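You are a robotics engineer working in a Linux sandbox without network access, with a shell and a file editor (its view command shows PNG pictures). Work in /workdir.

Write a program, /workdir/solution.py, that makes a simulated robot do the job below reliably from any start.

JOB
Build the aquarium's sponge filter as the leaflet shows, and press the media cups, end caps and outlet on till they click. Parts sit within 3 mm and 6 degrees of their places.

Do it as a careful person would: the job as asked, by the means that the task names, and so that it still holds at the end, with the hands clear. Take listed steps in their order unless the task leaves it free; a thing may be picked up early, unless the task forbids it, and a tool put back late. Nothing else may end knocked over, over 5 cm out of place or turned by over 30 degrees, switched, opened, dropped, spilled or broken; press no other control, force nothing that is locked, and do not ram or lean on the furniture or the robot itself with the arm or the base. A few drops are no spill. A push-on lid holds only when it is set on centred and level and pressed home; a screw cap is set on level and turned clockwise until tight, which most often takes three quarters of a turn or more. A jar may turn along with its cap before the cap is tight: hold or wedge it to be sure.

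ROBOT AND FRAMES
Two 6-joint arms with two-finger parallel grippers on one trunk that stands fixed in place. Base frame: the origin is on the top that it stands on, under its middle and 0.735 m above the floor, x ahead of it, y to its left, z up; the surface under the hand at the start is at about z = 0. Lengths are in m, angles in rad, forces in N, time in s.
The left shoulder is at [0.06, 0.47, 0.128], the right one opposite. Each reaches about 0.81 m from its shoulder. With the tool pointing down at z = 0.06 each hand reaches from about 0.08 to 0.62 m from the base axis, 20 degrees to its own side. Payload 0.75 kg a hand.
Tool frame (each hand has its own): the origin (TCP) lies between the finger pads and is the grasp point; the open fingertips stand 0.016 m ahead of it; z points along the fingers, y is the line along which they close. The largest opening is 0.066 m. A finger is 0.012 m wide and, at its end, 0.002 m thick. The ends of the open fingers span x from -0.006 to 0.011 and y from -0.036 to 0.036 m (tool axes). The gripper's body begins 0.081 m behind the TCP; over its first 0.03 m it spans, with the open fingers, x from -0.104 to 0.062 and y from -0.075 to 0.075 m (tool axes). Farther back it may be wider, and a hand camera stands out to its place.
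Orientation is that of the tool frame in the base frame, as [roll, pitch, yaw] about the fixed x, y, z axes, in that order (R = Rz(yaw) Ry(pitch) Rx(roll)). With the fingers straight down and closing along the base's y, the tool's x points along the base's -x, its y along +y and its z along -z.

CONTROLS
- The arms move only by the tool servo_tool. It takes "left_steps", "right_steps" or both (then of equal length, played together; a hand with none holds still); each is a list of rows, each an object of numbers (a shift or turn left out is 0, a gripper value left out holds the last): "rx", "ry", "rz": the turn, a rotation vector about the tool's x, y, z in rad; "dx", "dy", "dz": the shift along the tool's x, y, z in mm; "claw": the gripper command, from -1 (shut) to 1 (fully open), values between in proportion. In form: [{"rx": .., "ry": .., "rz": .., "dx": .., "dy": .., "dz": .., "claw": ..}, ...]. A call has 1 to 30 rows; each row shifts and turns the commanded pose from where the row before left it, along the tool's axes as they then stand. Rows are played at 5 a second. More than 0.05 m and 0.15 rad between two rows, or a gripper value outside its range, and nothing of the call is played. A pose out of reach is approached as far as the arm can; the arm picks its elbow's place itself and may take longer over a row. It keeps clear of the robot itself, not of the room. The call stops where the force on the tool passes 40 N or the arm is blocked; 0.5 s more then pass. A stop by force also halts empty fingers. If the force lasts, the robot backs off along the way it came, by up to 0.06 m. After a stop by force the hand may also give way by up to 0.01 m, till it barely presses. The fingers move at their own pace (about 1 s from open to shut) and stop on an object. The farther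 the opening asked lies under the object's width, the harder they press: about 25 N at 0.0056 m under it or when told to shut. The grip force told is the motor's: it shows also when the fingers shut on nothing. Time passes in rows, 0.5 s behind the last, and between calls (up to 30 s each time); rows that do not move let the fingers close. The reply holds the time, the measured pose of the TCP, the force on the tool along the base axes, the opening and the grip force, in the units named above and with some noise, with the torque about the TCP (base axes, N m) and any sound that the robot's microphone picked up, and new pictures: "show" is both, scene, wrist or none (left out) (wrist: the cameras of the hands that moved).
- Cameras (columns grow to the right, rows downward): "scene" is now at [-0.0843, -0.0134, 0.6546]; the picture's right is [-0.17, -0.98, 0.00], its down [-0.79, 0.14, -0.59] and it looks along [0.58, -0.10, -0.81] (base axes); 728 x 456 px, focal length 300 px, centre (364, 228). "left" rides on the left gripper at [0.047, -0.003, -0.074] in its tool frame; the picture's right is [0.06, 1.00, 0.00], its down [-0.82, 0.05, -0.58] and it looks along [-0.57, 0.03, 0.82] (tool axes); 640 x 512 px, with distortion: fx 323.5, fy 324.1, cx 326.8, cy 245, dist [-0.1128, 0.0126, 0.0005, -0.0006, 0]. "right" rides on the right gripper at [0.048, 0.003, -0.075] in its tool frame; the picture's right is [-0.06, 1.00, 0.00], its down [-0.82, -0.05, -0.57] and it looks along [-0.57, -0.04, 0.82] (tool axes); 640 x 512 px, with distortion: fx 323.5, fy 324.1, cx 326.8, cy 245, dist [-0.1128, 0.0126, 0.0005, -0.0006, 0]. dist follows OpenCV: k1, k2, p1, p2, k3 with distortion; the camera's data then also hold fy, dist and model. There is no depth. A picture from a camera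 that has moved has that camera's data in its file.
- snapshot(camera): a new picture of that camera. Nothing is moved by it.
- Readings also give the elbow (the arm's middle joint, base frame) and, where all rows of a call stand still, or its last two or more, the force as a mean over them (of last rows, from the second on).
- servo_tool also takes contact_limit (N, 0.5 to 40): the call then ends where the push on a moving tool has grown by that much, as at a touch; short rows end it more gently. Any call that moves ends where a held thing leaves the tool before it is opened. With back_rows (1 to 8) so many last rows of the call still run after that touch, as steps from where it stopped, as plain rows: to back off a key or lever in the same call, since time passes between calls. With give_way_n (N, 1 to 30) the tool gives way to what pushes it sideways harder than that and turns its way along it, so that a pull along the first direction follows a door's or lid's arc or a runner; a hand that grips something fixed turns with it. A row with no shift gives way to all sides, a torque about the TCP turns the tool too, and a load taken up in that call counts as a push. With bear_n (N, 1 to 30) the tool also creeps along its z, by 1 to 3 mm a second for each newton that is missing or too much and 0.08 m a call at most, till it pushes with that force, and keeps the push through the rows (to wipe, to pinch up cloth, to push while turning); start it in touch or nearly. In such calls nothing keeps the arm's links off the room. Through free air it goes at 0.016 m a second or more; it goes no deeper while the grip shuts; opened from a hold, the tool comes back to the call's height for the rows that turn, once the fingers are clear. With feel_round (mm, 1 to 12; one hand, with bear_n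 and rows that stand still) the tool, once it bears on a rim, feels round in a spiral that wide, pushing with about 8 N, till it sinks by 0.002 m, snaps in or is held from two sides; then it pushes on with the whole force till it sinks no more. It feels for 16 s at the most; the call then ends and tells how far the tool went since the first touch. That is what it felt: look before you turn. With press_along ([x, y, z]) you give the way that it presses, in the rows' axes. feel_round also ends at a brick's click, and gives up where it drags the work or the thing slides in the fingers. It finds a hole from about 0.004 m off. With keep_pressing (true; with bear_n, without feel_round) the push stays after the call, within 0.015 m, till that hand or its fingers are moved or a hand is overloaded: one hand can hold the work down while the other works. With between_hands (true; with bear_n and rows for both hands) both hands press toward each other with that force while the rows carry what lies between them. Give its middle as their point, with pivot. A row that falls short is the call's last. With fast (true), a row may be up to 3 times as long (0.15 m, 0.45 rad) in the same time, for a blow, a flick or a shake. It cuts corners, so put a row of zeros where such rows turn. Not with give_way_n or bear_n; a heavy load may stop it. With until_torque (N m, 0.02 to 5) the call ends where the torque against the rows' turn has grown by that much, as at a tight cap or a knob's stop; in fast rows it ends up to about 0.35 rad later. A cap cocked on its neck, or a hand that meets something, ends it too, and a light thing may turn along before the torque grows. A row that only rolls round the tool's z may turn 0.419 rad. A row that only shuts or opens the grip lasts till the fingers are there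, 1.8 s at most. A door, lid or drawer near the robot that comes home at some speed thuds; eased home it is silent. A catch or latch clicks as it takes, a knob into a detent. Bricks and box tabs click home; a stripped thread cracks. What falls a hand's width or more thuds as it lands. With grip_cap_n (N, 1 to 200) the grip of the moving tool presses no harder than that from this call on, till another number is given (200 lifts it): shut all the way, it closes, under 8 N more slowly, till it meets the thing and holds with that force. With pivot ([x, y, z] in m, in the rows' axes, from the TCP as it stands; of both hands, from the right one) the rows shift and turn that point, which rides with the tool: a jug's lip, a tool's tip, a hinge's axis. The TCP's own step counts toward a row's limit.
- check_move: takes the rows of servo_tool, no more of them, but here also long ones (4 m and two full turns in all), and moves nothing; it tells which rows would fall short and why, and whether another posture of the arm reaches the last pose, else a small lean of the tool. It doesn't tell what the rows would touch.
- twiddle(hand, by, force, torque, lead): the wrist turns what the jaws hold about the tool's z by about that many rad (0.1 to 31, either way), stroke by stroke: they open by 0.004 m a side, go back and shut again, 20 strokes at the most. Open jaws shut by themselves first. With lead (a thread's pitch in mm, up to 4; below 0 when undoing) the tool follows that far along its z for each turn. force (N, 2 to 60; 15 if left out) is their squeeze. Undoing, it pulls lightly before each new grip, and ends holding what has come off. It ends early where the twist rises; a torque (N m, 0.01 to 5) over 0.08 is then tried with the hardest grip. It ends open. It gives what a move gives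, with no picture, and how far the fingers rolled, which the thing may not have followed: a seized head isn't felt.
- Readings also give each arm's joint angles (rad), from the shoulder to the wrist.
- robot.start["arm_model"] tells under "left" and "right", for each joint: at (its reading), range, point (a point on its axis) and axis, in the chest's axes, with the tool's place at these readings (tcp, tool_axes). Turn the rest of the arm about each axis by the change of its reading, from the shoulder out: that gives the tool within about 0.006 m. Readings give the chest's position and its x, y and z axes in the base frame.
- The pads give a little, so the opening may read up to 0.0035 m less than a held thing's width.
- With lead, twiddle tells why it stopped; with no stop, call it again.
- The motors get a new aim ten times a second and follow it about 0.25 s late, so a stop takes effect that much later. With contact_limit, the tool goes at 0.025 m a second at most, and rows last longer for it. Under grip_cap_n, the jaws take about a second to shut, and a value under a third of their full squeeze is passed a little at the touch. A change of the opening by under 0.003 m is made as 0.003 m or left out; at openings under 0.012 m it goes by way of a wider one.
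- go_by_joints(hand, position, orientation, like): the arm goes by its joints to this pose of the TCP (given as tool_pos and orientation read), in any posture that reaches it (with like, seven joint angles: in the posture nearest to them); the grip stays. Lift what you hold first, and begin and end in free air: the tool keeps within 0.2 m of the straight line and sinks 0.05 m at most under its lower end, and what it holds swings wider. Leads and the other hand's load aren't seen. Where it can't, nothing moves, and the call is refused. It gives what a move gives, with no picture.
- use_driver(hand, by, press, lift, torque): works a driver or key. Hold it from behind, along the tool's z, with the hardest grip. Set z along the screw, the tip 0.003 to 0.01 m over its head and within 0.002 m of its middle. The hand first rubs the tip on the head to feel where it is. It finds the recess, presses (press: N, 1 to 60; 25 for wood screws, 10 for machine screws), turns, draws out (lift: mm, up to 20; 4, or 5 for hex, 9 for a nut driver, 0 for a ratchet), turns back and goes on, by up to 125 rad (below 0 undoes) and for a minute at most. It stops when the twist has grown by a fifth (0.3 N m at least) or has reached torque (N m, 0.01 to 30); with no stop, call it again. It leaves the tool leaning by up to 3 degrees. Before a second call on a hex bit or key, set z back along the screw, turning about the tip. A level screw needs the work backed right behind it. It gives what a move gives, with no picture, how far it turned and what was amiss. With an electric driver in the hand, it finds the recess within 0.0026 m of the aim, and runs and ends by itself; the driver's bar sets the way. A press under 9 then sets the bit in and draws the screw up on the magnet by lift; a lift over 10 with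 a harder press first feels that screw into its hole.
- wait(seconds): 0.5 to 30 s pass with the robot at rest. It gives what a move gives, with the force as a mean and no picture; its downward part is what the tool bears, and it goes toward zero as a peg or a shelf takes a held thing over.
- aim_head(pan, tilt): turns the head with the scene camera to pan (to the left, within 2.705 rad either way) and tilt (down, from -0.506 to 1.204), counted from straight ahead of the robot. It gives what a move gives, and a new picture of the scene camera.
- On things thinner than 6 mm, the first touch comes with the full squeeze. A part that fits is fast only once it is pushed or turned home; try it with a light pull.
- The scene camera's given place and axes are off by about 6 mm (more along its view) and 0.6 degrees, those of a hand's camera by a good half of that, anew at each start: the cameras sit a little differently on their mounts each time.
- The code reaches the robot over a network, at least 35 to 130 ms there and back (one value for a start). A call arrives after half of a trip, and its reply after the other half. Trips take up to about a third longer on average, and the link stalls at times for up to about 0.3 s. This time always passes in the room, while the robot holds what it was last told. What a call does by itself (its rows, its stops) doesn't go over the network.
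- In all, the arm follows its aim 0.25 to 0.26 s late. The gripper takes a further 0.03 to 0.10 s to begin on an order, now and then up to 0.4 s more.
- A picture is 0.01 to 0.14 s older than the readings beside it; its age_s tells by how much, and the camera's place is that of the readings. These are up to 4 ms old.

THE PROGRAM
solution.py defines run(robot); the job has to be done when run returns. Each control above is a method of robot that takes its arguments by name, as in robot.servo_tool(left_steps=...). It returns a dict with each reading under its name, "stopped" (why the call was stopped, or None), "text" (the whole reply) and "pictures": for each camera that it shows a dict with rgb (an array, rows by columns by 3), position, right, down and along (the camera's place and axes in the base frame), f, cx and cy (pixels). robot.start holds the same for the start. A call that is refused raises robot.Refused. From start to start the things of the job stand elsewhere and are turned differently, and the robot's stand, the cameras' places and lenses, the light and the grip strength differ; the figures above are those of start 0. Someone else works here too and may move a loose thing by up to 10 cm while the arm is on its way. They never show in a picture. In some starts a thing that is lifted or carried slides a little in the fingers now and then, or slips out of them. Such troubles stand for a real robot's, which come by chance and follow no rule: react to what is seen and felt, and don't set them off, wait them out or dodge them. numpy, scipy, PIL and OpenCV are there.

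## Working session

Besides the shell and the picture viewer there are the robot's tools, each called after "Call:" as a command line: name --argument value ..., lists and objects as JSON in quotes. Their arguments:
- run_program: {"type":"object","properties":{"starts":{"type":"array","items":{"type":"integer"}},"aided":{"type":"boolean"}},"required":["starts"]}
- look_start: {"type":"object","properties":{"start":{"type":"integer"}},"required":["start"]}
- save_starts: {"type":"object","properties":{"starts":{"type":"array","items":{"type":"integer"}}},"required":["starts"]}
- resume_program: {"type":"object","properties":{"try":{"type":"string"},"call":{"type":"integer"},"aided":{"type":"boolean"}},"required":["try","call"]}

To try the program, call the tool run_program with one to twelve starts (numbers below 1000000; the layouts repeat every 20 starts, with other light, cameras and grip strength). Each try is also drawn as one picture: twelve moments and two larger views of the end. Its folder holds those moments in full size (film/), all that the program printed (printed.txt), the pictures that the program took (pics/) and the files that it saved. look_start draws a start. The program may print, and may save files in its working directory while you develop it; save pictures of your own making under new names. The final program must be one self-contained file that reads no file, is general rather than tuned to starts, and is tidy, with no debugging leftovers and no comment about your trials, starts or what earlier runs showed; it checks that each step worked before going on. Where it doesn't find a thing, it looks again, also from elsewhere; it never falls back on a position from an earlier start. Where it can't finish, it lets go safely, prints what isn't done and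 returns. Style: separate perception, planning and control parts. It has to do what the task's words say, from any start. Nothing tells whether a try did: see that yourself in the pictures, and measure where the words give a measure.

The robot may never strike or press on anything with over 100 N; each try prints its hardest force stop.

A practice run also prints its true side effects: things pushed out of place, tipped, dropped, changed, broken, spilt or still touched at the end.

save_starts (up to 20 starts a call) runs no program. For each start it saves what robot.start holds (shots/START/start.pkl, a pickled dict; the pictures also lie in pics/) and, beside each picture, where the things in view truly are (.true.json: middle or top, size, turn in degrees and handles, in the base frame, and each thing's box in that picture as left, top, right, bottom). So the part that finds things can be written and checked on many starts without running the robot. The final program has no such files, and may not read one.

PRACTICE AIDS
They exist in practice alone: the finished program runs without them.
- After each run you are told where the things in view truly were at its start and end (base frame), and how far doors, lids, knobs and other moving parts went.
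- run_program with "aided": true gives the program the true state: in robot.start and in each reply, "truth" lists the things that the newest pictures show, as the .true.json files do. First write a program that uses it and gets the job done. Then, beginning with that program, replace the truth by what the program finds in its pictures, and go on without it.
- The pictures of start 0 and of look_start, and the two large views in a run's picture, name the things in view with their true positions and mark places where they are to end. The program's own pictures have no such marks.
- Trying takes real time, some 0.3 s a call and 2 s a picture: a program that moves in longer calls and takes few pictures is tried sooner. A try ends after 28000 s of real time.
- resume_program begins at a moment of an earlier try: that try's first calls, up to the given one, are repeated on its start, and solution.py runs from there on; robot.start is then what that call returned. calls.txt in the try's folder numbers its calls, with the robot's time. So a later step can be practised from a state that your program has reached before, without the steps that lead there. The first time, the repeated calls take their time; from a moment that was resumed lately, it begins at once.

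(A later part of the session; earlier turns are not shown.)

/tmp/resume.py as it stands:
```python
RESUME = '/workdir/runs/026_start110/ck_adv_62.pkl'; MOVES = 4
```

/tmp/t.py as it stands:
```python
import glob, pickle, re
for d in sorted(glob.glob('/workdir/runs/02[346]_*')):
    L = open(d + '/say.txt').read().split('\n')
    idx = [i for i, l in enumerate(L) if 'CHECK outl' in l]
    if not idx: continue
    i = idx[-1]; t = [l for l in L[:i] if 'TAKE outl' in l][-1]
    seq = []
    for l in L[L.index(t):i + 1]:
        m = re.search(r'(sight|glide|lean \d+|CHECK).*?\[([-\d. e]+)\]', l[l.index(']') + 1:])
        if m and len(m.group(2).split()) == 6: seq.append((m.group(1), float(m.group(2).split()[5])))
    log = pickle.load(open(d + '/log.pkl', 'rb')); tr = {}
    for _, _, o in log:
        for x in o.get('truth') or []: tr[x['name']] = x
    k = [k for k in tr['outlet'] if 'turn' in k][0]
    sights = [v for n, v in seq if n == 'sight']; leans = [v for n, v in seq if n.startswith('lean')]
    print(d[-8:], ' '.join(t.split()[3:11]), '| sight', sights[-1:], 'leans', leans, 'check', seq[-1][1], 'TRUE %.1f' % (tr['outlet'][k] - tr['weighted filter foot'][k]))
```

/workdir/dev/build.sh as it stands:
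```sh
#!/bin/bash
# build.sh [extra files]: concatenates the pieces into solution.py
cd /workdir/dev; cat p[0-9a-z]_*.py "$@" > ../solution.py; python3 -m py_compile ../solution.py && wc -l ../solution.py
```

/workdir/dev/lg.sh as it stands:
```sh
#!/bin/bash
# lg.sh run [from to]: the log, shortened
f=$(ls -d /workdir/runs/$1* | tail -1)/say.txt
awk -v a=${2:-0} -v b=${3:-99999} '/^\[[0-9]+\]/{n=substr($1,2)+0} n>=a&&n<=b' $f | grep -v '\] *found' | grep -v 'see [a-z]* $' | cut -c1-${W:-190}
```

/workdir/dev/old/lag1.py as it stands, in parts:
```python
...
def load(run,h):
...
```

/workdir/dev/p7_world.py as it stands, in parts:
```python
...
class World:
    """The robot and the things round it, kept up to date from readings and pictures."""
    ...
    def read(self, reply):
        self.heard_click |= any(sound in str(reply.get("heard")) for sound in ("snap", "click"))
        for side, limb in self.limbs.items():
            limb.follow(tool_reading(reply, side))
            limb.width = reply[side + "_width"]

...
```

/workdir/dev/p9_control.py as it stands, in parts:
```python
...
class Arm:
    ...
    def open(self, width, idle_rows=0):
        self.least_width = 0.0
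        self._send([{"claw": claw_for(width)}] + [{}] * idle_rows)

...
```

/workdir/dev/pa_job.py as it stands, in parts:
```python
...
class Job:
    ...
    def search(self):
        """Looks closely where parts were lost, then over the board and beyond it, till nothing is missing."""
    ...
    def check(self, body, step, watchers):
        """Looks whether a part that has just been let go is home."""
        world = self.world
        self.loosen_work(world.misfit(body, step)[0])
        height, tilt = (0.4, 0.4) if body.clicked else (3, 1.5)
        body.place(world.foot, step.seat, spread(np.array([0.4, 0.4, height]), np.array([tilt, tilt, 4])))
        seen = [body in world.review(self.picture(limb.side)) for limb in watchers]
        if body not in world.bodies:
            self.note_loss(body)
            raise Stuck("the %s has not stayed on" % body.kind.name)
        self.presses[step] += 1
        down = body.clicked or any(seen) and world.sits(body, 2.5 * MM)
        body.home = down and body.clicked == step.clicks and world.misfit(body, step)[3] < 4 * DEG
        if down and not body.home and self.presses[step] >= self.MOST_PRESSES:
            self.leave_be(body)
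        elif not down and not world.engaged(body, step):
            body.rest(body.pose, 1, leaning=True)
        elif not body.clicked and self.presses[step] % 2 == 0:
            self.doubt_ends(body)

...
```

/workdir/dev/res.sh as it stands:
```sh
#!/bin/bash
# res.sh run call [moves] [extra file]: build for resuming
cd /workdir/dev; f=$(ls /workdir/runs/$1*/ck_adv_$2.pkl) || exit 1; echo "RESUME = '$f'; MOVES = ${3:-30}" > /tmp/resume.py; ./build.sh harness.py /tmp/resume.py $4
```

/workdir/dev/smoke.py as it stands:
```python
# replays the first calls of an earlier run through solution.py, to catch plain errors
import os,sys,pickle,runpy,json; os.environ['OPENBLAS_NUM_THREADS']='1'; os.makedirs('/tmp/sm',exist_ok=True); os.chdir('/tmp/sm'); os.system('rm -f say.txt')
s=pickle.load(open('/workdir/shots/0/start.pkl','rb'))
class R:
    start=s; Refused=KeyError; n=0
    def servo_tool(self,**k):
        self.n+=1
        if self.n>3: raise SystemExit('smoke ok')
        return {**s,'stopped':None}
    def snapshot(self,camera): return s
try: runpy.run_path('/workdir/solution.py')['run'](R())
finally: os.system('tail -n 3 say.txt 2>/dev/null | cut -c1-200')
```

View /workdir/runs/030_start208/film.png

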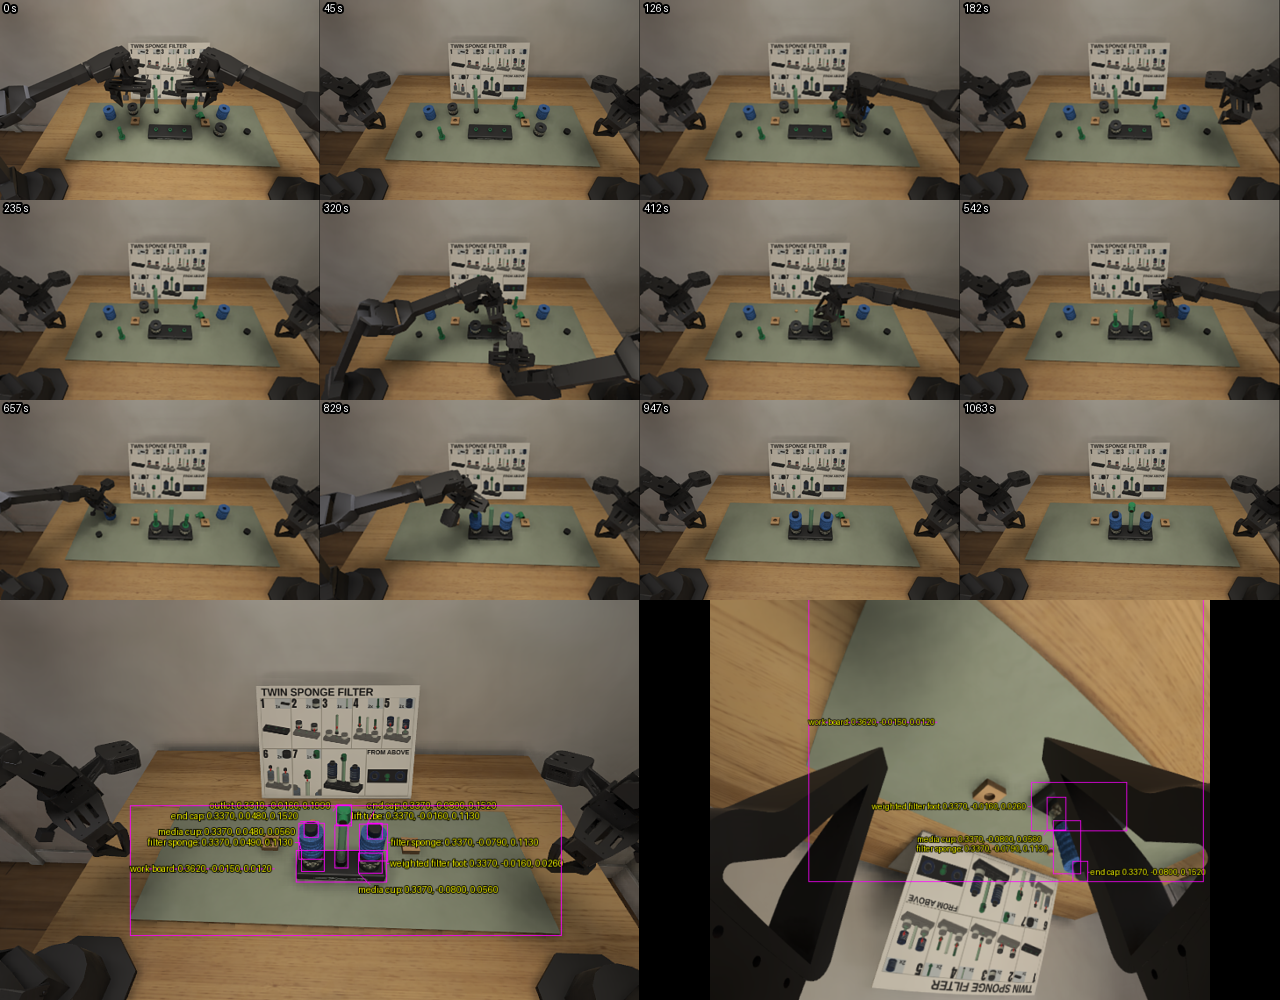

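```bash
cd /workdir/dev; python3 - <<'EOF'
import json
t=json.load(open('/workdir/shots/0/pics/000_scene.true.json'))['things']; print([x for x in t if x['name']=='outlet'])
EOF
sed -i "s/if 'turn' in k\]\[0\]/if 'turn' in k or 'yaw' in k][0]/" /tmp/t.py; python3 /tmp/t.py | cut -c1-190
```

```text
[{'name': 'outlet', 'centre': [0.476, -0.123, 0.021], 'size': [0.027, 0.04, 0.035], 'yaw': 94.0, 'tilt': 90, 'foot_top_z': [0.005, 0.038], 'box': [362, 193, 378, 207]}]
_start72 left cost 0.1 slants 19 19 w 27 | sight [-0.1] leans [0.1, -0.0, 0.1, -0.1] check -1.0 TRUE -1.0
_start73 right cost 4.3 slants 31 60 w 39 | sight [0.1] leans [0.2, 0.2, 0.1, 0.2] check 1.8 TRUE 2.0
_start74 right cost 3.7 slants 42 50 w 39 | sight [-0.2] leans [0.5, 0.5, 0.7, 0.7] check 0.7 TRUE 2.0
_start75 right cost 3.8 slants 31 59 w 39 | sight [0.2] leans [0.0, -0.0, 0.1] check 0.9 TRUE 2.0
_start76 right cost 3.3 slants 41 50 w 39 | sight [-0.3] leans [-0.3, 0.0, 0.2, 0.3] check 1.0 TRUE 2.0
_start77 right cost 3.5 slants 41 50 w 39 | sight [0.0] leans [0.1, 0.1, 0.5, 0.8, 0.9] check 1.5 TRUE 2.0
_start78 right cost 5.0 slants 22 70 w 39 | sight [-0.2] leans [0.2, 0.3, 0.5, 0.4] check 1.8 TRUE 3.0
_start79 right cost 3.6 slants 42 50 w 39 | sight [0.2] leans [0.1, 0.3, 0.4, 0.4] check 1.2 TRUE 1.0
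_start80 right cost 3.3 slants 42 49 w 39 | sight [0.6] leans [-0.2, 0.2, 0.3, 0.1] check 0.7 TRUE 1.0
_start84 right cost 3.5 slants 41 49 w 39 | sight [0.2] leans [0.1, 0.3, 0.5, 0.6] check 1.0 TRUE 1.0
_start87 right cost 3.5 slants 41 50 w 39 | sight [0.0] leans [0.2, 0.1, 0.2, 0.2] check 0.6 TRUE 2.0
_start89 right cost 3.8 slants 42 50 w 39 | sight [0.5] leans [0.0, 0.1, 0.3, 0.4] check 1.3 TRUE 2.0
start100 right cost 0.3 slants 20 19 w 39 | sight [-0.0] leans [0.0, 0.1, 0.2, 0.5, 0.8] check 0.3 TRUE 1.0
start101 right cost 3.5 slants 40 49 w 39 | sight [0.4] leans [0.1, 0.6, 0.7, 0.8] check 1.8 TRUE 2.0
start103 right cost 3.3 slants 30 59 w 39 | sight [0.1] leans [0.1, 0.2, 0.5, 0.6, 0.6] check 2.0 TRUE 3.0
start104 right cost 3.6 slants 42 49 w 39 | sight [-0.0] leans [-0.1, 0.4, 0.7, 0.7] check 1.6 TRUE 2.0
start106 right cost 3.5 slants 31 60 w 39 | sight [-0.3] leans [-0.5, 0.2, 0.1, 0.4, 0.5] check 1.9 TRUE 2.0
start108 right cost 3.7 slants 42 49 w 39 | sight [0.0] leans [0.1, 0.3, 0.3, 0.3] check 0.4 TRUE 1.0
start109 right cost 3.7 slants 41 50 w 39 | sight [0.2] leans [0.0, 0.1, 0.2] check 1.0 TRUE 1.0
start111 right cost 3.8 slants 31 60 w 39 | sight [0.1] leans [-0.1, 0.1, -0.0, -0.3] check 1.5 TRUE 2.0
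start112 left cost 0.1 slants 19 19 w 27 | sight [0.6] leans [0.2, 0.1, 0.2, 0.2] check -0.3 TRUE -1.0
start114 right cost 3.9 slants 42 50 w 39 | sight [-0.1] leans [0.3, 0.5, 0.8, 0.7] check 1.5 TRUE 3.0
start115 left cost 5.3 slants 23 69 w 39 | sight [0.1] leans [-0.1, -0.2, -0.3, -0.2] check -1.6 TRUE -2.0
start116 right cost 3.4 slants 41 49 w 39 | sight [-0.1] leans [0.2, 0.6, 0.7, 0.7] check 1.5 TRUE 3.0
start118 right cost 4.0 slants 32 59 w 39 | sight [-0.3] leans [0.2, 0.2, -0.1, -0.1] check 1.7 TRUE 1.0
start119 right cost 3.7 slants 51 39 w 39 | sight [-0.2] leans [0.2, 0.4, 0.5, 0.6] check 0.7 TRUE 2.0
```

```bash
cd /workdir/dev; ls ../runs/026_start116/ck_adv_* | xargs -n1 basename | sort -t_ -k3 -n | tail -3; W=120 ./lg.sh 026_start116 | grep "TAKE outl\|CHECK outl"; cat > /tmp/x.py <<'EOF'

_misfit = World.misfit
def misfit(w, body, step):
    r = _misfit(w, body, step)
    return (*r[:3], r[3] * 4)
World.misfit = misfit
EOF
```

```text
ck_adv_317.pkl
ck_adv_351.pkl
ck_adv_388.pkl
[16] TAKE outl right cost 1.3 slants 19 18 w 35 relay [ 507. -196.   21.] t89 outlet [503, -200, 21] t90
[358] TAKE outl right cost 3.4 slants 41 49 w 39  [ 272. -269.   21.] t90 outlet [268, -273, 21] t90
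[388] CHECK outl click True home True [ 0.2 -0.1  0.4  0.4 -0.3  1.5] outlet [332, -15, 199] t0; foot [338, -14, 26] t0
```

```bash
cd /workdir/dev; ./res.sh 026_start116 351 4 /tmp/x.py
```

```text
2300 ../solution.py
```

Call:
resume_program --try "026_start116" --call 351 --aided true

```text
start 116: the program ran to its end; ended at 1048 s after 66 calls; force stops 0; side effects: none; picture: runs/031_start116/film.png
truly, at the start (base frame, m): strainer middle [0.339, -0.172, 0.052], turned -142.0 degrees; filter sponge middle [0.393, 0.323, 0.039], turned -40.0 degrees; strainer middle [0.408, -0.026, 0.052], turned 96.0 degrees; filter sponge middle [0.439, -0.312, 0.039], turned 25.0 degrees; lift tube middle [0.469, 0.055, 0.089], turned -90.0 degrees; media cup middle [0.315, 0.162, 0.032], turned -147.0 degrees; end cap middle [0.299, 0.279, 0.018], turned -104.0 degrees; media cup middle [0.465, -0.09, 0.032], turned -98.0 degrees; end cap middle [0.365, -0.348, 0.018], turned 92.0 degrees; outlet middle [0.503, -0.2, 0.021], turned 11.0 degrees; weighted filter foot middle [0.34, -0.015, 0.026], turned -90.0 degrees; work board middle [0.362, -0.015, 0.012], turned -90.0 degrees; leaflet middle [0.653, 0.055, 0.133], turned -91.0 degrees
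truly, at the end (base frame, m): filter sponge middle [0.337, 0.05, 0.113], turned 77.0 degrees; filter sponge middle [0.338, -0.078, 0.113], turned -12.0 degrees; lift tube middle [0.338, -0.014, 0.113], turned -74.0 degrees; media cup middle [0.338, 0.05, 0.056], turned -160.0 degrees; end cap middle [0.338, -0.078, 0.152], turned 9.0 degrees; media cup middle [0.338, -0.078, 0.056], turned -77.0 degrees; end cap middle [0.337, 0.049, 0.152], turned -13.0 degrees; outlet middle [0.332, -0.014, 0.199], turned -89.0 degrees; weighted filter foot middle [0.338, -0.014, 0.026], turned -90.0 degrees; work board middle [0.362, -0.015, 0.012], turned -90.0 degrees
```

```bash
cd /workdir/dev; cp ../keep/solution_030.py ../solution.py; W=170 ./lg.sh 031 375 | grep -v "see " | head -50
```

```text
[375]    sight 2 [ 7.  -3.3 31.8  0.9  2.   1. ] sd [0.3 0.3 0.3 0.2 0.2 0.2] outlet [339, -17, 230] t3; foot [338, -14, 26] t0
[376]      glide  [ 3.6 -1.9 20.3  0.   0.3  0.1] F [8.6, 9.4, 1.8] w 0.0381 30.9
[377]      glide  [ 0.4 -0.1 20.5  0.2  0.3  0.1] F [6.4, 5.1, -1.3] w 0.0381 31.0
[379]    sight 2 [ 1.1 -0.2 20.7  0.1  0.2  0.2] sd [0.3 0.3 0.2 0.2 0.2 0.2] outlet [333, -15, 219] t1; foot [338, -14, 26] t0
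[380]      glide  [ 1.3  0.3  6.3 -0.1 -0.3 -0.2] F [3.0, 2.1, 2.9] w 0.0381 31.3
[381]      lean 4 [-0.   0.   1.9  0.2  0.3  0.2] F [-1.0, -0.7, 3.7] w 0.0381 30.8
[382]      lean 9 [-1.   0.7  1.7 -0.  -0.1  0.7] F [2.7, 2.8, 13.8] w 0.0381 31.3
[383]    << servo_tool None ['heard: snap']
[383]      lean 14 [-1.2  0.6  0.4 -0.   0.1  0.7] F [5.2, 4.2, 19.6] w 0.0381 30.9
[384]      lean 0 [-1.4  1.1  1.  -0.1 -0.1  0.8] F [-1.9, -2.0, -3.1] w 0.0381 30.9
[388] CHECK outl click True home False [ 0.1 -0.1  0.4  0.4 -0.2  1.5] outlet [332, -15, 199] t0; foot [338, -14, 26] t0
[388] ROUND open 1 t 967.1 cpu 12 worst h,t [0.4 0.3]
[396] TAKE outl right cost 0.2 slants 20 20 w 39 in place [335. -11. 199.] t0 outlet [332, -15, 199] t0
[403]    grip 40 -> 0.0382 31.1
[404]      lean 4 [-0.5 -0.1  0.4 -0.1 -0.   0.3] F [7.9, 9.4, 10.5] w 0.0382 30.3
[405]      lean 9 [-1.  -0.3  0.4 -0.1  0.1  0.2] F [3.6, 4.5, 11.4] w 0.0382 30.9
[406]      lean 0 [-0.8  0.2  0.6 -0.2 -0.1  0.3] F [4.7, 7.5, 3.9] w 0.0382 31.0
[409] CHECK outl click True home True [ 0.3  0.3  0.2  0.3  0.  -0. ] outlet [332, -14, 199] t0; foot [338, -14, 26] t0
[409] ROUND open 0 t 1015.9 cpu 15 worst h,t [0.8 0.4]
```

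```bash
cd /workdir/dev; sed -i 's/world.misfit(body, step)\[3\] < 4 \* DEG/world.misfit(body, step)[3] < 3 * DEG/' pa_job.py; ./build.sh harness.py; python3 smoke.py
```

```text
2293 ../solution.py
[0]   see left !spon:1.00/165/6.2 tube:0.90/179/4.8
[0]   see right foot:0.95/393/4.6 spon:1.00/160/6.0
[3]   see scene boar:0.99/378/4.3smoke ok
```

Call:
run_program --starts '[202,203,208,210,211,213,214,215,216,217,218,219]' --aided true

```text
start 202: the program ran to its end; ended at 1123 s after 467 calls; force stops 0; side effects: none; picture: runs/032_start202/film.png
truly, at the start (base frame, m): strainer middle [0.484, 0.12, 0.052], turned -166.0 degrees; filter sponge middle [0.36, 0.354, 0.039], turned -90.0 degrees; strainer middle [0.419, -0.113, 0.035], turned -39.0 degrees; filter sponge middle [0.398, -0.252, 0.039], turned -109.0 degrees; lift tube middle [0.469, 0.055, 0.089], turned -90.0 degrees; media cup middle [0.486, 0.19, 0.032], turned 39.0 degrees; end cap middle [0.323, 0.28, 0.018], turned -18.0 degrees; media cup middle [0.278, -0.239, 0.032], turned -164.0 degrees; end cap middle [0.461, -0.328, 0.018], turned 75.0 degrees; outlet middle [0.414, -0.082, 0.021], turned 94.0 degrees; weighted filter foot middle [0.339, -0.015, 0.026], turned -90.0 degrees; work board middle [0.362, -0.015, 0.012], turned -90.0 degrees; leaflet middle [0.654, 0.049, 0.133], turned -89.0 degrees
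truly, at the end (base frame, m): filter sponge middle [0.337, -0.081, 0.113], turned -129.0 degrees; filter sponge middle [0.338, 0.046, 0.113], turned -5.0 degrees; lift tube middle [0.338, -0.018, 0.113], turned -72.0 degrees; media cup middle [0.338, 0.046, 0.056], turned 24.0 degrees; end cap middle [0.337, -0.081, 0.152], turned 84.0 degrees; media cup middle [0.338, -0.082, 0.056], turned 151.0 degrees; end cap middle [0.338, 0.046, 0.152], turned -86.0 degrees; outlet middle [0.332, -0.018, 0.199], turned -89.0 degrees; weighted filter foot middle [0.338, -0.018, 0.026], turned -90.0 degrees; work board middle [0.362, -0.015, 0.012], turned -90.0 degrees
there is no free way for the right arm
the sponge has not stayed on

start 203: the program ran to its end; ended at 857 s after 348 calls; force stops 0; side effects: none; picture: runs/032_start203/film.png
truly, at the start (base frame, m): strainer middle [0.416, 0.201, 0.052], turned 32.0 degrees; filter sponge middle [0.466, 0.369, 0.039], turned 167.0 degrees; strainer middle [0.454, -0.116, 0.052], turned -16.0 degrees; filter sponge middle [0.449, -0.242, 0.039], turned 113.0 degrees; lift tube middle [0.469, 0.155, 0.089], turned -90.0 degrees; media cup middle [0.484, 0.288, 0.032], turned -158.0 degrees; end cap middle [0.334, 0.361, 0.018], turned -105.0 degrees; media cup middle [0.28, -0.09, 0.032], turned -90.0 degrees; end cap middle [0.283, -0.215, 0.018], turned 91.0 degrees; outlet middle [0.48, -0.045, 0.021], turned -60.0 degrees; weighted filter foot middle [0.34, 0.085, 0.026], turned -90.0 degrees; work board middle [0.362, 0.085, 0.012], turned -90.0 degrees; leaflet middle [0.667, 0.064, 0.133], turned -90.0 degrees
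truly, at the end (base frame, m): filter sponge middle [0.338, 0.151, 0.113], turned 137.0 degrees; filter sponge middle [0.338, 0.023, 0.113], turned 141.0 degrees; lift tube middle [0.338, 0.087, 0.113], turned -100.0 degrees; media cup middle [0.338, 0.024, 0.056], turned 32.0 degrees; end cap middle [0.338, 0.151, 0.152], turned -135.0 degrees; media cup middle [0.337, 0.152, 0.056], turned -67.0 degrees; end cap middle [0.338, 0.023, 0.152], turned -97.0 degrees; outlet middle [0.332, 0.087, 0.199], turned -88.0 degrees; weighted filter foot middle [0.338, 0.088, 0.026], turned -90.0 degrees; work board middle [0.362, 0.085, 0.012], turned -90.0 degrees

start 208: the program ran to its end; ended at 907 s after 377 calls; force stops 0; side effects: none; picture: runs/032_start208/film.png
truly, at the start (base frame, m): strainer middle [0.306, 0.201, 0.052], turned -105.0 degrees; filter sponge middle [0.43, 0.285, 0.039], turned 177.0 degrees; strainer middle [0.495, -0.145, 0.052], turned -129.0 degrees; filter sponge middle [0.451, -0.276, 0.039], turned 24.0 degrees; lift tube middle [0.469, 0.055, 0.089], turned -90.0 degrees; media cup middle [0.464, 0.175, 0.032], turned 57.0 degrees; end cap middle [0.319, 0.312, 0.018], turned 49.0 degrees; media cup middle [0.352, -0.242, 0.032], turned 69.0 degrees; end cap middle [0.356, -0.371, 0.018], turned 113.0 degrees; outlet middle [0.438, -0.165, 0.021], turned 105.0 degrees; weighted filter foot middle [0.34, -0.015, 0.026], turned -90.0 degrees; work board middle [0.362, -0.015, 0.012], turned -90.0 degrees; leaflet middle [0.662, -0.003, 0.133], turned -89.0 degrees
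truly, at the end (base frame, m): filter sponge middle [0.339, 0.048, 0.113], turned 144.0 degrees; filter sponge middle [0.338, -0.081, 0.113], turned 58.0 degrees; lift tube middle [0.338, -0.017, 0.113], turned -67.0 degrees; media cup middle [0.339, 0.048, 0.056], turned 36.0 degrees; end cap middle [0.339, 0.048, 0.152], turned -125.0 degrees; media cup middle [0.338, -0.08, 0.056], turned 67.0 degrees; end cap middle [0.339, -0.081, 0.152], turned -170.0 degrees; outlet middle [0.332, -0.017, 0.199], turned -88.0 degrees; weighted filter foot middle [0.339, -0.016, 0.026], turned -90.0 degrees; work board middle [0.362, -0.015, 0.012], turned -90.0 degrees

start 210: the program ran to its end; ended at 848 s after 368 calls; force stops 0; side effects: none; picture: runs/032_start210/film.png
truly, at the start (base frame, m): strainer middle [0.342, 0.126, 0.052], turned 148.0 degrees; filter sponge middle [0.471, 0.303, 0.039], turned 54.0 degrees; strainer middle [0.487, -0.244, 0.052], turned 169.0 degrees; filter sponge middle [0.462, -0.346, 0.039], turned 152.0 degrees; lift tube middle [0.469, 0.055, 0.089], turned -90.0 degrees; media cup middle [0.49, 0.145, 0.032], turned -43.0 degrees; end cap middle [0.397, 0.316, 0.018], turned 115.0 degrees; media cup middle [0.486, -0.051, 0.032], turned 106.0 degrees; end cap middle [0.287, -0.317, 0.018], turned -132.0 degrees; outlet middle [0.42, -0.234, 0.021], turned 81.0 degrees; weighted filter foot middle [0.34, -0.015, 0.026], turned -90.0 degrees; work board middle [0.362, -0.015, 0.012], turned -90.0 degrees; leaflet middle [0.663, -0.127, 0.133], turned -89.0 degrees
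truly, at the end (base frame, m): filter sponge middle [0.336, 0.048, 0.113], turned 30.0 degrees; filter sponge middle [0.336, -0.081, 0.113], turned 172.0 degrees; lift tube middle [0.337, -0.016, 0.113], turned -70.0 degrees; media cup middle [0.337, -0.081, 0.056], turned -52.0 degrees; end cap middle [0.336, 0.048, 0.152], turned -76.0 degrees; media cup middle [0.336, 0.047, 0.056], turned 113.0 degrees; end cap middle [0.337, -0.08, 0.152], turned -32.0 degrees; outlet middle [0.33, -0.016, 0.199], turned -88.0 degrees; weighted filter foot middle [0.337, -0.017, 0.026], turned -90.0 degrees; work board middle [0.362, -0.015, 0.012], turned -90.0 degrees

start 211: the program ran to its end; ended at 1018 s after 450 calls; force stops 0; side effects: none; picture: runs/032_start211/film.png
truly, at the start (base frame, m): strainer middle [0.33, 0.115, 0.052], turned 103.0 degrees; filter sponge middle [0.31, 0.312, 0.039], turned 135.0 degrees; strainer middle [0.273, -0.088, 0.052], turned -66.0 degrees; filter sponge middle [0.324, -0.341, 0.039], turned -105.0 degrees; lift tube middle [0.469, 0.055, 0.089], turned -90.0 degrees; media cup middle [0.34, 0.178, 0.032], turned -101.0 degrees; end cap middle [0.313, 0.24, 0.018], turned -54.0 degrees; media cup middle [0.475, -0.098, 0.032], turned 42.0 degrees; end cap middle [0.409, -0.342, 0.018], turned 5.0 degrees; outlet middle [0.457, -0.186, 0.021], turned -14.0 degrees; weighted filter foot middle [0.34, -0.015, 0.026], turned -90.0 degrees; work board middle [0.362, -0.015, 0.012], turned -90.0 degrees; leaflet middle [0.659, -0.055, 0.133], turned -91.0 degrees
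truly, at the end (base frame, m): filter sponge middle [0.335, 0.052, 0.113], turned -85.0 degrees; filter sponge middle [0.334, -0.077, 0.113], turned 117.0 degrees; lift tube middle [0.335, -0.013, 0.113], turned -115.0 degrees; media cup middle [0.334, -0.077, 0.056], turned -6.0 degrees; end cap middle [0.335, 0.052, 0.152], turned 101.0 degrees; media cup middle [0.335, 0.051, 0.056], turned 64.0 degrees; end cap middle [0.334, -0.077, 0.152], turned -170.0 degrees; outlet middle [0.329, -0.013, 0.199], turned -89.0 degrees; weighted filter foot middle [0.335, -0.013, 0.026], turned -91.0 degrees; work board middle [0.362, -0.015, 0.012], turned -90.0 degrees
the end cap does not go on

start 213: the program ran to its end; ended at 892 s after 377 calls; force stops 0; side effects: none; picture: runs/032_start213/film.png
truly, at the start (base frame, m): strainer middle [0.504, 0.097, 0.052], turned -173.0 degrees; filter sponge middle [0.47, 0.216, 0.039], turned 33.0 degrees; strainer middle [0.489, -0.219, 0.02], turned -147.0 degrees; filter sponge middle [0.454, -0.344, 0.039], turned -19.0 degrees; lift tube middle [0.469, 0.055, 0.089], turned -90.0 degrees; media cup middle [0.279, 0.16, 0.032], turned -90.0 degrees; end cap middle [0.334, 0.345, 0.018], turned -140.0 degrees; media cup middle [0.469, -0.092, 0.032], turned 154.0 degrees; end cap middle [0.353, -0.322, 0.018], turned -145.0 degrees; outlet middle [0.507, -0.157, 0.021], turned -90.0 degrees; weighted filter foot middle [0.34, -0.015, 0.026], turned -90.0 degrees; work board middle [0.362, -0.015, 0.012], turned -90.0 degrees; leaflet middle [0.656, -0.014, 0.133], turned -89.0 degrees
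truly, at the end (base frame, m): filter sponge middle [0.339, 0.052, 0.113], turned 12.0 degrees; filter sponge middle [0.34, -0.077, 0.113], turned 42.0 degrees; lift tube middle [0.34, -0.012, 0.113], turned -62.0 degrees; media cup middle [0.34, -0.076, 0.056], turned -98.0 degrees; end cap middle [0.339, 0.052, 0.152], turned 30.0 degrees; media cup middle [0.339, 0.052, 0.056], turned 171.0 degrees; end cap middle [0.34, -0.077, 0.152], turned 136.0 degrees; outlet middle [0.334, -0.012, 0.199], turned -87.0 degrees; weighted filter foot middle [0.34, -0.012, 0.026], turned -90.0 degrees; work board middle [0.362, -0.015, 0.012], turned -90.0 degrees

start 214: the program ran to its end; ended at 905 s after 375 calls; force stops 0; side effects: none; picture: runs/032_start214/film.png
truly, at the start (base frame, m): strainer middle [0.432, 0.098, 0.052], turned 82.0 degrees; filter sponge middle [0.422, 0.334, 0.039], turned 98.0 degrees; strainer middle [0.272, -0.041, 0.052], turned -27.0 degrees; filter sponge middle [0.387, -0.338, 0.039], turned -26.0 degrees; lift tube middle [0.469, 0.055, 0.089], turned -90.0 degrees; media cup middle [0.324, 0.181, 0.032], turned -164.0 degrees; end cap middle [0.312, 0.355, 0.018], turned -157.0 degrees; media cup middle [0.452, -0.234, 0.032], turned 177.0 degrees; end cap middle [0.282, -0.312, 0.018], turned -170.0 degrees; outlet middle [0.372, -0.224, 0.022], turned 71.0 degrees; weighted filter foot middle [0.34, -0.015, 0.026], turned -90.0 degrees; work board middle [0.362, -0.015, 0.012], turned -90.0 degrees; leaflet middle [0.666, -0.028, 0.133], turned -91.0 degrees
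truly, at the end (base frame, m): filter sponge middle [0.338, 0.05, 0.113], turned -104.0 degrees; filter sponge middle [0.337, -0.079, 0.113], turned -162.0 degrees; lift tube middle [0.338, -0.015, 0.113], turned -72.0 degrees; media cup middle [0.338, -0.079, 0.056], turned -176.0 degrees; end cap middle [0.338, 0.049, 0.152], turned -114.0 degrees; media cup middle [0.338, 0.049, 0.056], turned -167.0 degrees; end cap middle [0.338, -0.079, 0.152], turned -68.0 degrees; outlet middle [0.332, -0.015, 0.199], turned -88.0 degrees; weighted filter foot middle [0.338, -0.015, 0.026], turned -90.0 degrees; work board middle [0.362, -0.015, 0.012], turned -90.0 degrees

start 215: the program ran to its end; ended at 901 s after 363 calls; force stops 0; side effects: none; picture: runs/032_start215/film.png
truly, at the start (base frame, m): strainer middle [0.444, 0.2, 0.052], turned -11.0 degrees; filter sponge middle [0.368, 0.387, 0.039], turned -128.0 degrees; strainer middle [0.272, 0.034, 0.052], turned -68.0 degrees; filter sponge middle [0.339, -0.301, 0.039], turned 102.0 degrees; lift tube middle [0.469, 0.105, 0.089], turned -90.0 degrees; media cup middle [0.325, 0.207, 0.032], turned 70.0 degrees; end cap middle [0.295, 0.34, 0.018], turned 135.0 degrees; media cup middle [0.502, -0.019, 0.032], turned -31.0 degrees; end cap middle [0.35, -0.231, 0.018], turned -28.0 degrees; outlet middle [0.435, -0.097, 0.021], turned -47.0 degrees; weighted filter foot middle [0.339, 0.035, 0.026], turned -90.0 degrees; work board middle [0.362, 0.035, 0.012], turned -90.0 degrees; leaflet middle [0.662, 0.008, 0.133], turned -88.0 degrees
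truly, at the end (base frame, m): filter sponge middle [0.339, 0.103, 0.113], turned 25.0 degrees; filter sponge middle [0.338, -0.025, 0.113], turned -73.0 degrees; lift tube middle [0.339, 0.039, 0.113], turned 54.0 degrees; media cup middle [0.338, -0.025, 0.056], turned 52.0 degrees; end cap middle [0.339, 0.103, 0.152], turned 68.0 degrees; media cup middle [0.339, 0.103, 0.056], turned -6.0 degrees; end cap middle [0.338, -0.025, 0.152], turned 163.0 degrees; outlet middle [0.333, 0.038, 0.199], turned -89.0 degrees; weighted filter foot middle [0.338, 0.039, 0.026], turned -90.0 degrees; work board middle [0.362, 0.035, 0.012], turned -90.0 degrees

start 216: the program ran to its end; ended at 979 s after 386 calls; force stops 0; side effects: none; picture: runs/032_start216/film.png
truly, at the start (base frame, m): strainer middle [0.339, -0.172, 0.052], turned -142.0 degrees; filter sponge middle [0.393, 0.323, 0.039], turned -40.0 degrees; strainer middle [0.408, -0.026, 0.052], turned 96.0 degrees; filter sponge middle [0.439, -0.312, 0.039], turned 25.0 degrees; lift tube middle [0.469, 0.055, 0.089], turned -90.0 degrees; media cup middle [0.315, 0.162, 0.032], turned -147.0 degrees; end cap middle [0.299, 0.279, 0.018], turned -104.0 degrees; media cup middle [0.465, -0.09, 0.032], turned -98.0 degrees; end cap middle [0.365, -0.348, 0.018], turned 92.0 degrees; outlet middle [0.503, -0.2, 0.021], turned 11.0 degrees; weighted filter foot middle [0.34, -0.015, 0.026], turned -90.0 degrees; work board middle [0.362, -0.015, 0.012], turned -90.0 degrees; leaflet middle [0.653, 0.055, 0.133], turned -91.0 degrees
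truly, at the end (base frame, m): filter sponge middle [0.338, 0.05, 0.113], turned 105.0 degrees; filter sponge middle [0.338, -0.079, 0.113], turned 44.0 degrees; lift tube middle [0.338, -0.014, 0.113], turned -101.0 degrees; media cup middle [0.338, 0.05, 0.056], turned -158.0 degrees; end cap middle [0.339, 0.05, 0.152], turned 62.0 degrees; media cup middle [0.337, -0.078, 0.056], turned -114.0 degrees; end cap middle [0.338, -0.078, 0.152], turned 6.0 degrees; outlet middle [0.331, -0.014, 0.199], turned -89.0 degrees; weighted filter foot middle [0.338, -0.014, 0.026], turned -90.0 degrees; work board middle [0.362, -0.015, 0.012], turned -90.0 degrees
the media cup is not where it was

start 217: the program ran to its end; ended at 1115 s after 441 calls; force stops 0; side effects: none; picture: runs/032_start217/film.png
truly, at the start (base frame, m): strainer middle [0.491, 0.096, 0.052], turned -67.0 degrees; filter sponge middle [0.398, 0.419, 0.039], turned -96.0 degrees; strainer middle [0.299, -0.11, 0.052], turned -149.0 degrees; filter sponge middle [0.426, -0.264, 0.039], turned 157.0 degrees; lift tube middle [0.469, 0.155, 0.089], turned -90.0 degrees; media cup middle [0.282, 0.3, 0.032], turned 32.0 degrees; end cap middle [0.496, 0.358, 0.018], turned -130.0 degrees; media cup middle [0.446, -0.012, 0.032], turned -41.0 degrees; end cap middle [0.309, -0.219, 0.018], turned -147.0 degrees; outlet middle [0.472, -0.114, 0.021], turned 32.0 degrees; weighted filter foot middle [0.34, 0.085, 0.026], turned -90.0 degrees; work board middle [0.362, 0.085, 0.012], turned -90.0 degrees; leaflet middle [0.655, 0.044, 0.133], turned -87.0 degrees
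truly, at the end (base frame, m): filter sponge middle [0.338, 0.154, 0.113], turned -73.0 degrees; filter sponge middle [0.338, 0.025, 0.113], turned 134.0 degrees; lift tube middle [0.338, 0.089, 0.113], turned 12.0 degrees; media cup middle [0.338, 0.153, 0.056], turned 16.0 degrees; end cap middle [0.338, 0.153, 0.152], turned -153.0 degrees; media cup middle [0.338, 0.025, 0.056], turned -57.0 degrees; end cap middle [0.338, 0.025, 0.152], turned 32.0 degrees; outlet middle [0.331, 0.089, 0.199], turned -88.0 degrees; weighted filter foot middle [0.338, 0.089, 0.026], turned -90.0 degrees; work board middle [0.362, 0.085, 0.012], turned -90.0 degrees
the sponge has not stayed on
the sponge has not stayed on

start 218: the program ran to its end; ended at 1005 s after 402 calls; force stops 0; side effects: none; picture: runs/032_start218/film.png
truly, at the start (base frame, m): strainer middle [0.389, 0.063, 0.052], turned 85.0 degrees; filter sponge middle [0.501, 0.188, 0.039], turned 117.0 degrees; strainer middle [0.411, -0.012, 0.052], turned 60.0 degrees; filter sponge middle [0.295, -0.358, 0.039], turned -76.0 degrees; lift tube middle [0.469, 0.005, 0.089], turned -90.0 degrees; media cup middle [0.279, 0.11, 0.032], turned -90.0 degrees; end cap middle [0.329, 0.264, 0.018], turned 160.0 degrees; media cup middle [0.3, -0.223, 0.032], turned -120.0 degrees; end cap middle [0.392, -0.397, 0.018], turned 77.0 degrees; outlet middle [0.419, -0.109, 0.021], turned -57.0 degrees; weighted filter foot middle [0.339, -0.065, 0.026], turned -90.0 degrees; work board middle [0.362, -0.065, 0.012], turned -90.0 degrees; leaflet middle [0.658, -0.09, 0.133], turned -90.0 degrees
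truly, at the end (base frame, m): filter sponge middle [0.338, -0.001, 0.113], turned 104.0 degrees; filter sponge middle [0.337, -0.128, 0.113], turned 125.0 degrees; lift tube middle [0.338, -0.065, 0.113], turned -91.0 degrees; media cup middle [0.337, -0.001, 0.056], turned -97.0 degrees; end cap middle [0.338, -0.129, 0.152], turned -130.0 degrees; media cup middle [0.338, -0.129, 0.056], turned 122.0 degrees; end cap middle [0.337, -0.001, 0.152], turned -29.0 degrees; outlet middle [0.332, -0.065, 0.199], turned -88.0 degrees; weighted filter foot middle [0.338, -0.065, 0.026], turned -90.0 degrees; work board middle [0.362, -0.065, 0.012], turned -90.0 degrees
the media cup is not where it was

start 219: the program ran to its end; ended at 1292 s after 522 calls; force stops 0; side effects: none; picture: runs/032_start219/film.png
truly, at the start (base frame, m): strainer middle [0.489, -0.061, 0.052], turned -48.0 degrees; filter sponge middle [0.306, 0.175, 0.039], turned 81.0 degrees; strainer middle [0.469, -0.12, 0.052], turned 151.0 degrees; filter sponge middle [0.425, -0.296, 0.039], turned 123.0 degrees; lift tube middle [0.469, 0.005, 0.089], turned -90.0 degrees; media cup middle [0.485, 0.15, 0.032], turned -81.0 degrees; end cap middle [0.366, 0.259, 0.018], turned -172.0 degrees; media cup middle [0.292, -0.287, 0.032], turned 80.0 degrees; end cap middle [0.319, -0.416, 0.018], turned -80.0 degrees; outlet middle [0.421, -0.101, 0.021], turned 96.0 degrees; weighted filter foot middle [0.34, -0.065, 0.026], turned -90.0 degrees; work board middle [0.362, -0.065, 0.012], turned -90.0 degrees; leaflet middle [0.656, -0.077, 0.133], turned -93.0 degrees
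truly, at the end (base frame, m): strainer middle [0.338, -0.128, 0.111], turned 45.0 degrees; filter sponge middle [0.338, 0.0, 0.113], turned -137.0 degrees; strainer middle [0.338, 0.001, 0.111], turned 23.0 degrees; filter sponge middle [0.546, 0.049, 0.025], turned 177.0 degrees; lift tube middle [0.338, -0.063, 0.113], turned -90.0 degrees; media cup middle [0.338, 0.0, 0.056], turned -87.0 degrees; end cap middle [0.366, 0.259, 0.018], turned -172.0 degrees; media cup middle [0.338, -0.128, 0.056], turned 131.0 degrees; end cap middle [0.319, -0.416, 0.018], turned -79.0 degrees; outlet middle [0.252, -0.206, 0.021], turned 0.0 degrees; weighted filter foot middle [0.338, -0.064, 0.026], turned -90.0 degrees; work board middle [0.362, -0.065, 0.012], turned -90.0 degrees
the sponge has not stayed on
not found: sponge
not found: sponge
not found: sponge
not found: sponge
not found: sponge
not found: sponge
not done: the sponge is not home on its place
not done: the end cap is not home on its place
not done: the end cap is not home on its place
not done: the outlet is not home on its place
```

```bash
cd /workdir/dev; cat > /tmp/t.py <<'EOF'
import glob, re
for d in sorted(glob.glob('/workdir/runs/032_*')):
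    L = open(d + '/say.txt').read().split('\n')
    for i, l in enumerate(L):
        if 'TAKE spon' in l:
            j = next(k for k in range(i, len(L)) if 'CHECK' in L[k] or 'TROUBLE' in L[k])
            S = L[i:j + 1]; g = [x for x in S if 'grip' in x]; si = [x for x in S if 'sight' in x]; mv = [x for x in S if 'glide' in x or 'lean' in x]; sl = [x for x in S if 'slid' in x]
            if not sl: print(d[-3:], l[:60], L[j][:60]); continue
            k = S.index(sl[0]); last = [x for x in S[:k] if 'glide' in x or 'lean' in x]
            f = lambda x: re.search(r'\[([-\d. e]+)\]', x[x.index(']') + 1:]).group(1).split()[:5]
            print(d[-3:], l.split()[0], *l.split()[3:9:1][::5], l.split()[8], 'g', g[0].split()[4], '| last', last[-1].split()[1], *f(last[-1]), '| w', sl[0].split()[2], '->', *sl[1].split()[2:4], '|', re.findall(r'sponge \[[^]]*\] t\d+', sl[1]), 'FAIL' if 'TROUBLE' in L[j] else '')
EOF
python3 /tmp/t.py | sed 's/sponge //g' | cut -c1-200
```

```text
202 [215] left 29 29 g 0.0429 | last lean -2.7 1.9 66.5 0.5 -0.4 | w 42.9 -> 48.9 0.0 | ['[274, 177, 34] t90', '[398, -252, 39] t0'] FAIL
202 [248] right 39 39 g 0.0405 | last lean -2.4 -2. 71.8 0.3 -0.2 | w 40.5 -> 48.9 0.9 | ['[274, 177, 34] t90', '[335, 44, 176] t7'] 
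202 [286] left 59 59 g 0.0432 | last glide -0.8 0.4 60.6 0.1 -0.4 | w 50.5 -> 50.5 4.3 | ['[337, -81, 118] t179', '[338, 47, 113] t0'] 
203 [183] left 19 19 g 0.0409 | last glide 0.3 -1.8 67. -0.2 0.5 | w 40.6 -> 49.0 0.8 | ['[340, 151, 168] t6', '[449, -242, 39] t0'] 
203 [214] right 19 19 g 0.0453 | last glide -1.2 0.9 67.1 -0.3 -0.6 | w 45.0 -> 49.0 0.1 | ['[337, 152, 113] t0', '[338, 24, 113] t0'] 
208 [196] left 19 19 g 0.0414 | last lean -1.5 0.2 66.7 0.1 0. | w 41.4 -> 48.5 0.1 | ['[339, 48, 113] t0', '[451, -276, 39] t0'] 
208 [230] right 19 19 g 0.0411 | last lean -1.5 -2.2 69. 0.3 0.1 | w 41.1 -> 49.2 0.1 | ['[339, 48, 113] t0', '[340, -82, 167] t3'] 
210 [179] left 19 19 g 0.0447 | last glide -0.9 0.1 65.9 -0.2 0.3 | w 43.7 -> 48.9 1.2 | ['[337, 48, 153] t2', '[462, -346, 39] t0'] 
210 [210] right 19 19 g 0.045 | last glide -0.7 1.3 67.1 -0.3 -0.5 | w 44.5 -> 49.4 0.1 | ['[336, 48, 113] t0', '[336, -81, 113] t0'] 
211 [190] left 29 29 g 0.0425 | last glide -1.2 -2.4 67.4 0.1 0.8 | w 42.5 -> 48.8 1.0 | ['[336, 51, 178] t1', '[324, -341, 39] t0'] 
211 [222] right 30 30 g 0.0436 | last glide 0.3 0.8 66.8 -0.2 -0.5 | w 43.8 -> 48.8 0.9 | ['[336, 51, 113] t0', '[336, -77, 181] t7'] 
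213 [217] left 19 19 g 0.0444 | last glide -0.1 -0.7 65.8 -0.2 0.2 | w 44.4 -> 50.2 0.1 | ['[339, 51, 113] t0', '[454, -344, 39] t0'] 
213 [247] right 19 19 g 0.0397 | last glide -1.2 1.2 65.6 -0.3 -0.5 | w 42.3 -> 49.3 0.0 | ['[339, 51, 113] t0', '[340, -76, 113] t0'] 
214 [199] left 29 29 g 0.0435 | last lean -1.7 2.7 67. 0.4 -0.5 | w 43.5 -> 48.7 0.7 | ['[339, 50, 155] t2', '[387, -338, 39] t0'] 
214 [234] right 29 29 g 0.0417 | last lean -2.1 -2.2 65.2 0.4 0.5 | w 41.7 -> 48.7 0.2 | ['[338, 49, 113] t0', '[338, -79, 113] t0'] 
215 [189] left 29 29 g 0.0435 | last glide -0.6 1.8 62.7 0. 0.1 | w 49.8 -> 50.9 6.0 | ['[338, 104, 117] t2', '[339, -301, 39] t0'] 
215 [222] right 29 29 g 0.042 | last glide -1.1 -1.4 63.1 0. 0.1 | w 50.3 -> 50.5 5.9 | ['[339, 102, 113] t0', '[338, -27, 116] t2'] 
216 [214] left 29 29 g 0.0449 | last lean -1.5 1.4 64.1 0.4 -0.4 | w 42.9 -> 48.7 0.0 | ['[338, 50, 113] t0', '[439, -312, 39] t0'] 
216 [248] right 20 20 g 0.0438 | last glide -0.6 0.5 63.2 -0.3 -0.2 | w 48.7 -> 50.5 5.4 | ['[338, 50, 113] t0', '[338, -78, 118] t2'] 
217 [202] left 29 29 g 0.0422 | last lean -2.5 2.8 64.2 0.4 -0.4 | w 42.2 -> 49.1 1.5 | ['[337, 159, 180] t10', '[426, -264, 39] t0'] FAIL
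217 [240] left 29 29 g 0.0514 | last glide -1.8 -0.8 61.8 0.2 0. | w 51.4 -> 51.4 6.5 | ['[338, 153, 114] t1', '[426, -264, 39] t0'] 
217 [269] right 19 19 g 0.0422 | last lean -1.5 -2.5 68.5 0.2 0.2 | w 42.2 -> 49.3 0.0 | ['[338, 154, 113] t0', '[318, -75, 39] t180'] FAIL
217 [299] right 19 19 g 0.0405 | last glide -0.8 1.7 67.3 -0.3 -0.4 | w 40.5 -> 48.5 0.0 | ['[338, 154, 113] t0', '[338, 25, 113] t180'] 
218 [230] left 19 19 g 0.0459 | last glide 0.3 -0.4 65.5 -0.2 0.2 | w 45.9 -> 48.8 0.0 | ['[338, -1, 113] t0', '[295, -358, 39] t0'] 
218 [260] right 30 30 g 0.0406 | last glide 1.1 1.9 67.4 -0.4 -0.7 | w 40.3 -> 47.9 0.1 | ['[338, -1, 113] t0', '[338, -129, 113] t0'] 
219 [204] left 29 29 g 0.0418 | last lean 0.3 0.6 66.8 -0.1 0.1 | w 41.5 -> 48.6 0.1 | ['[338, 0, 113] t0', '[425, -296, 39] t0'] 
219 [236] right 20 20 g 0.041 | last glide 2.2 2.8 67.5 -0.1 -0.6 | w 41.0 -> 49.0 0.0 | ['[338, 0, 113] t0', '[546, 49, 25] t90'] FAIL
```

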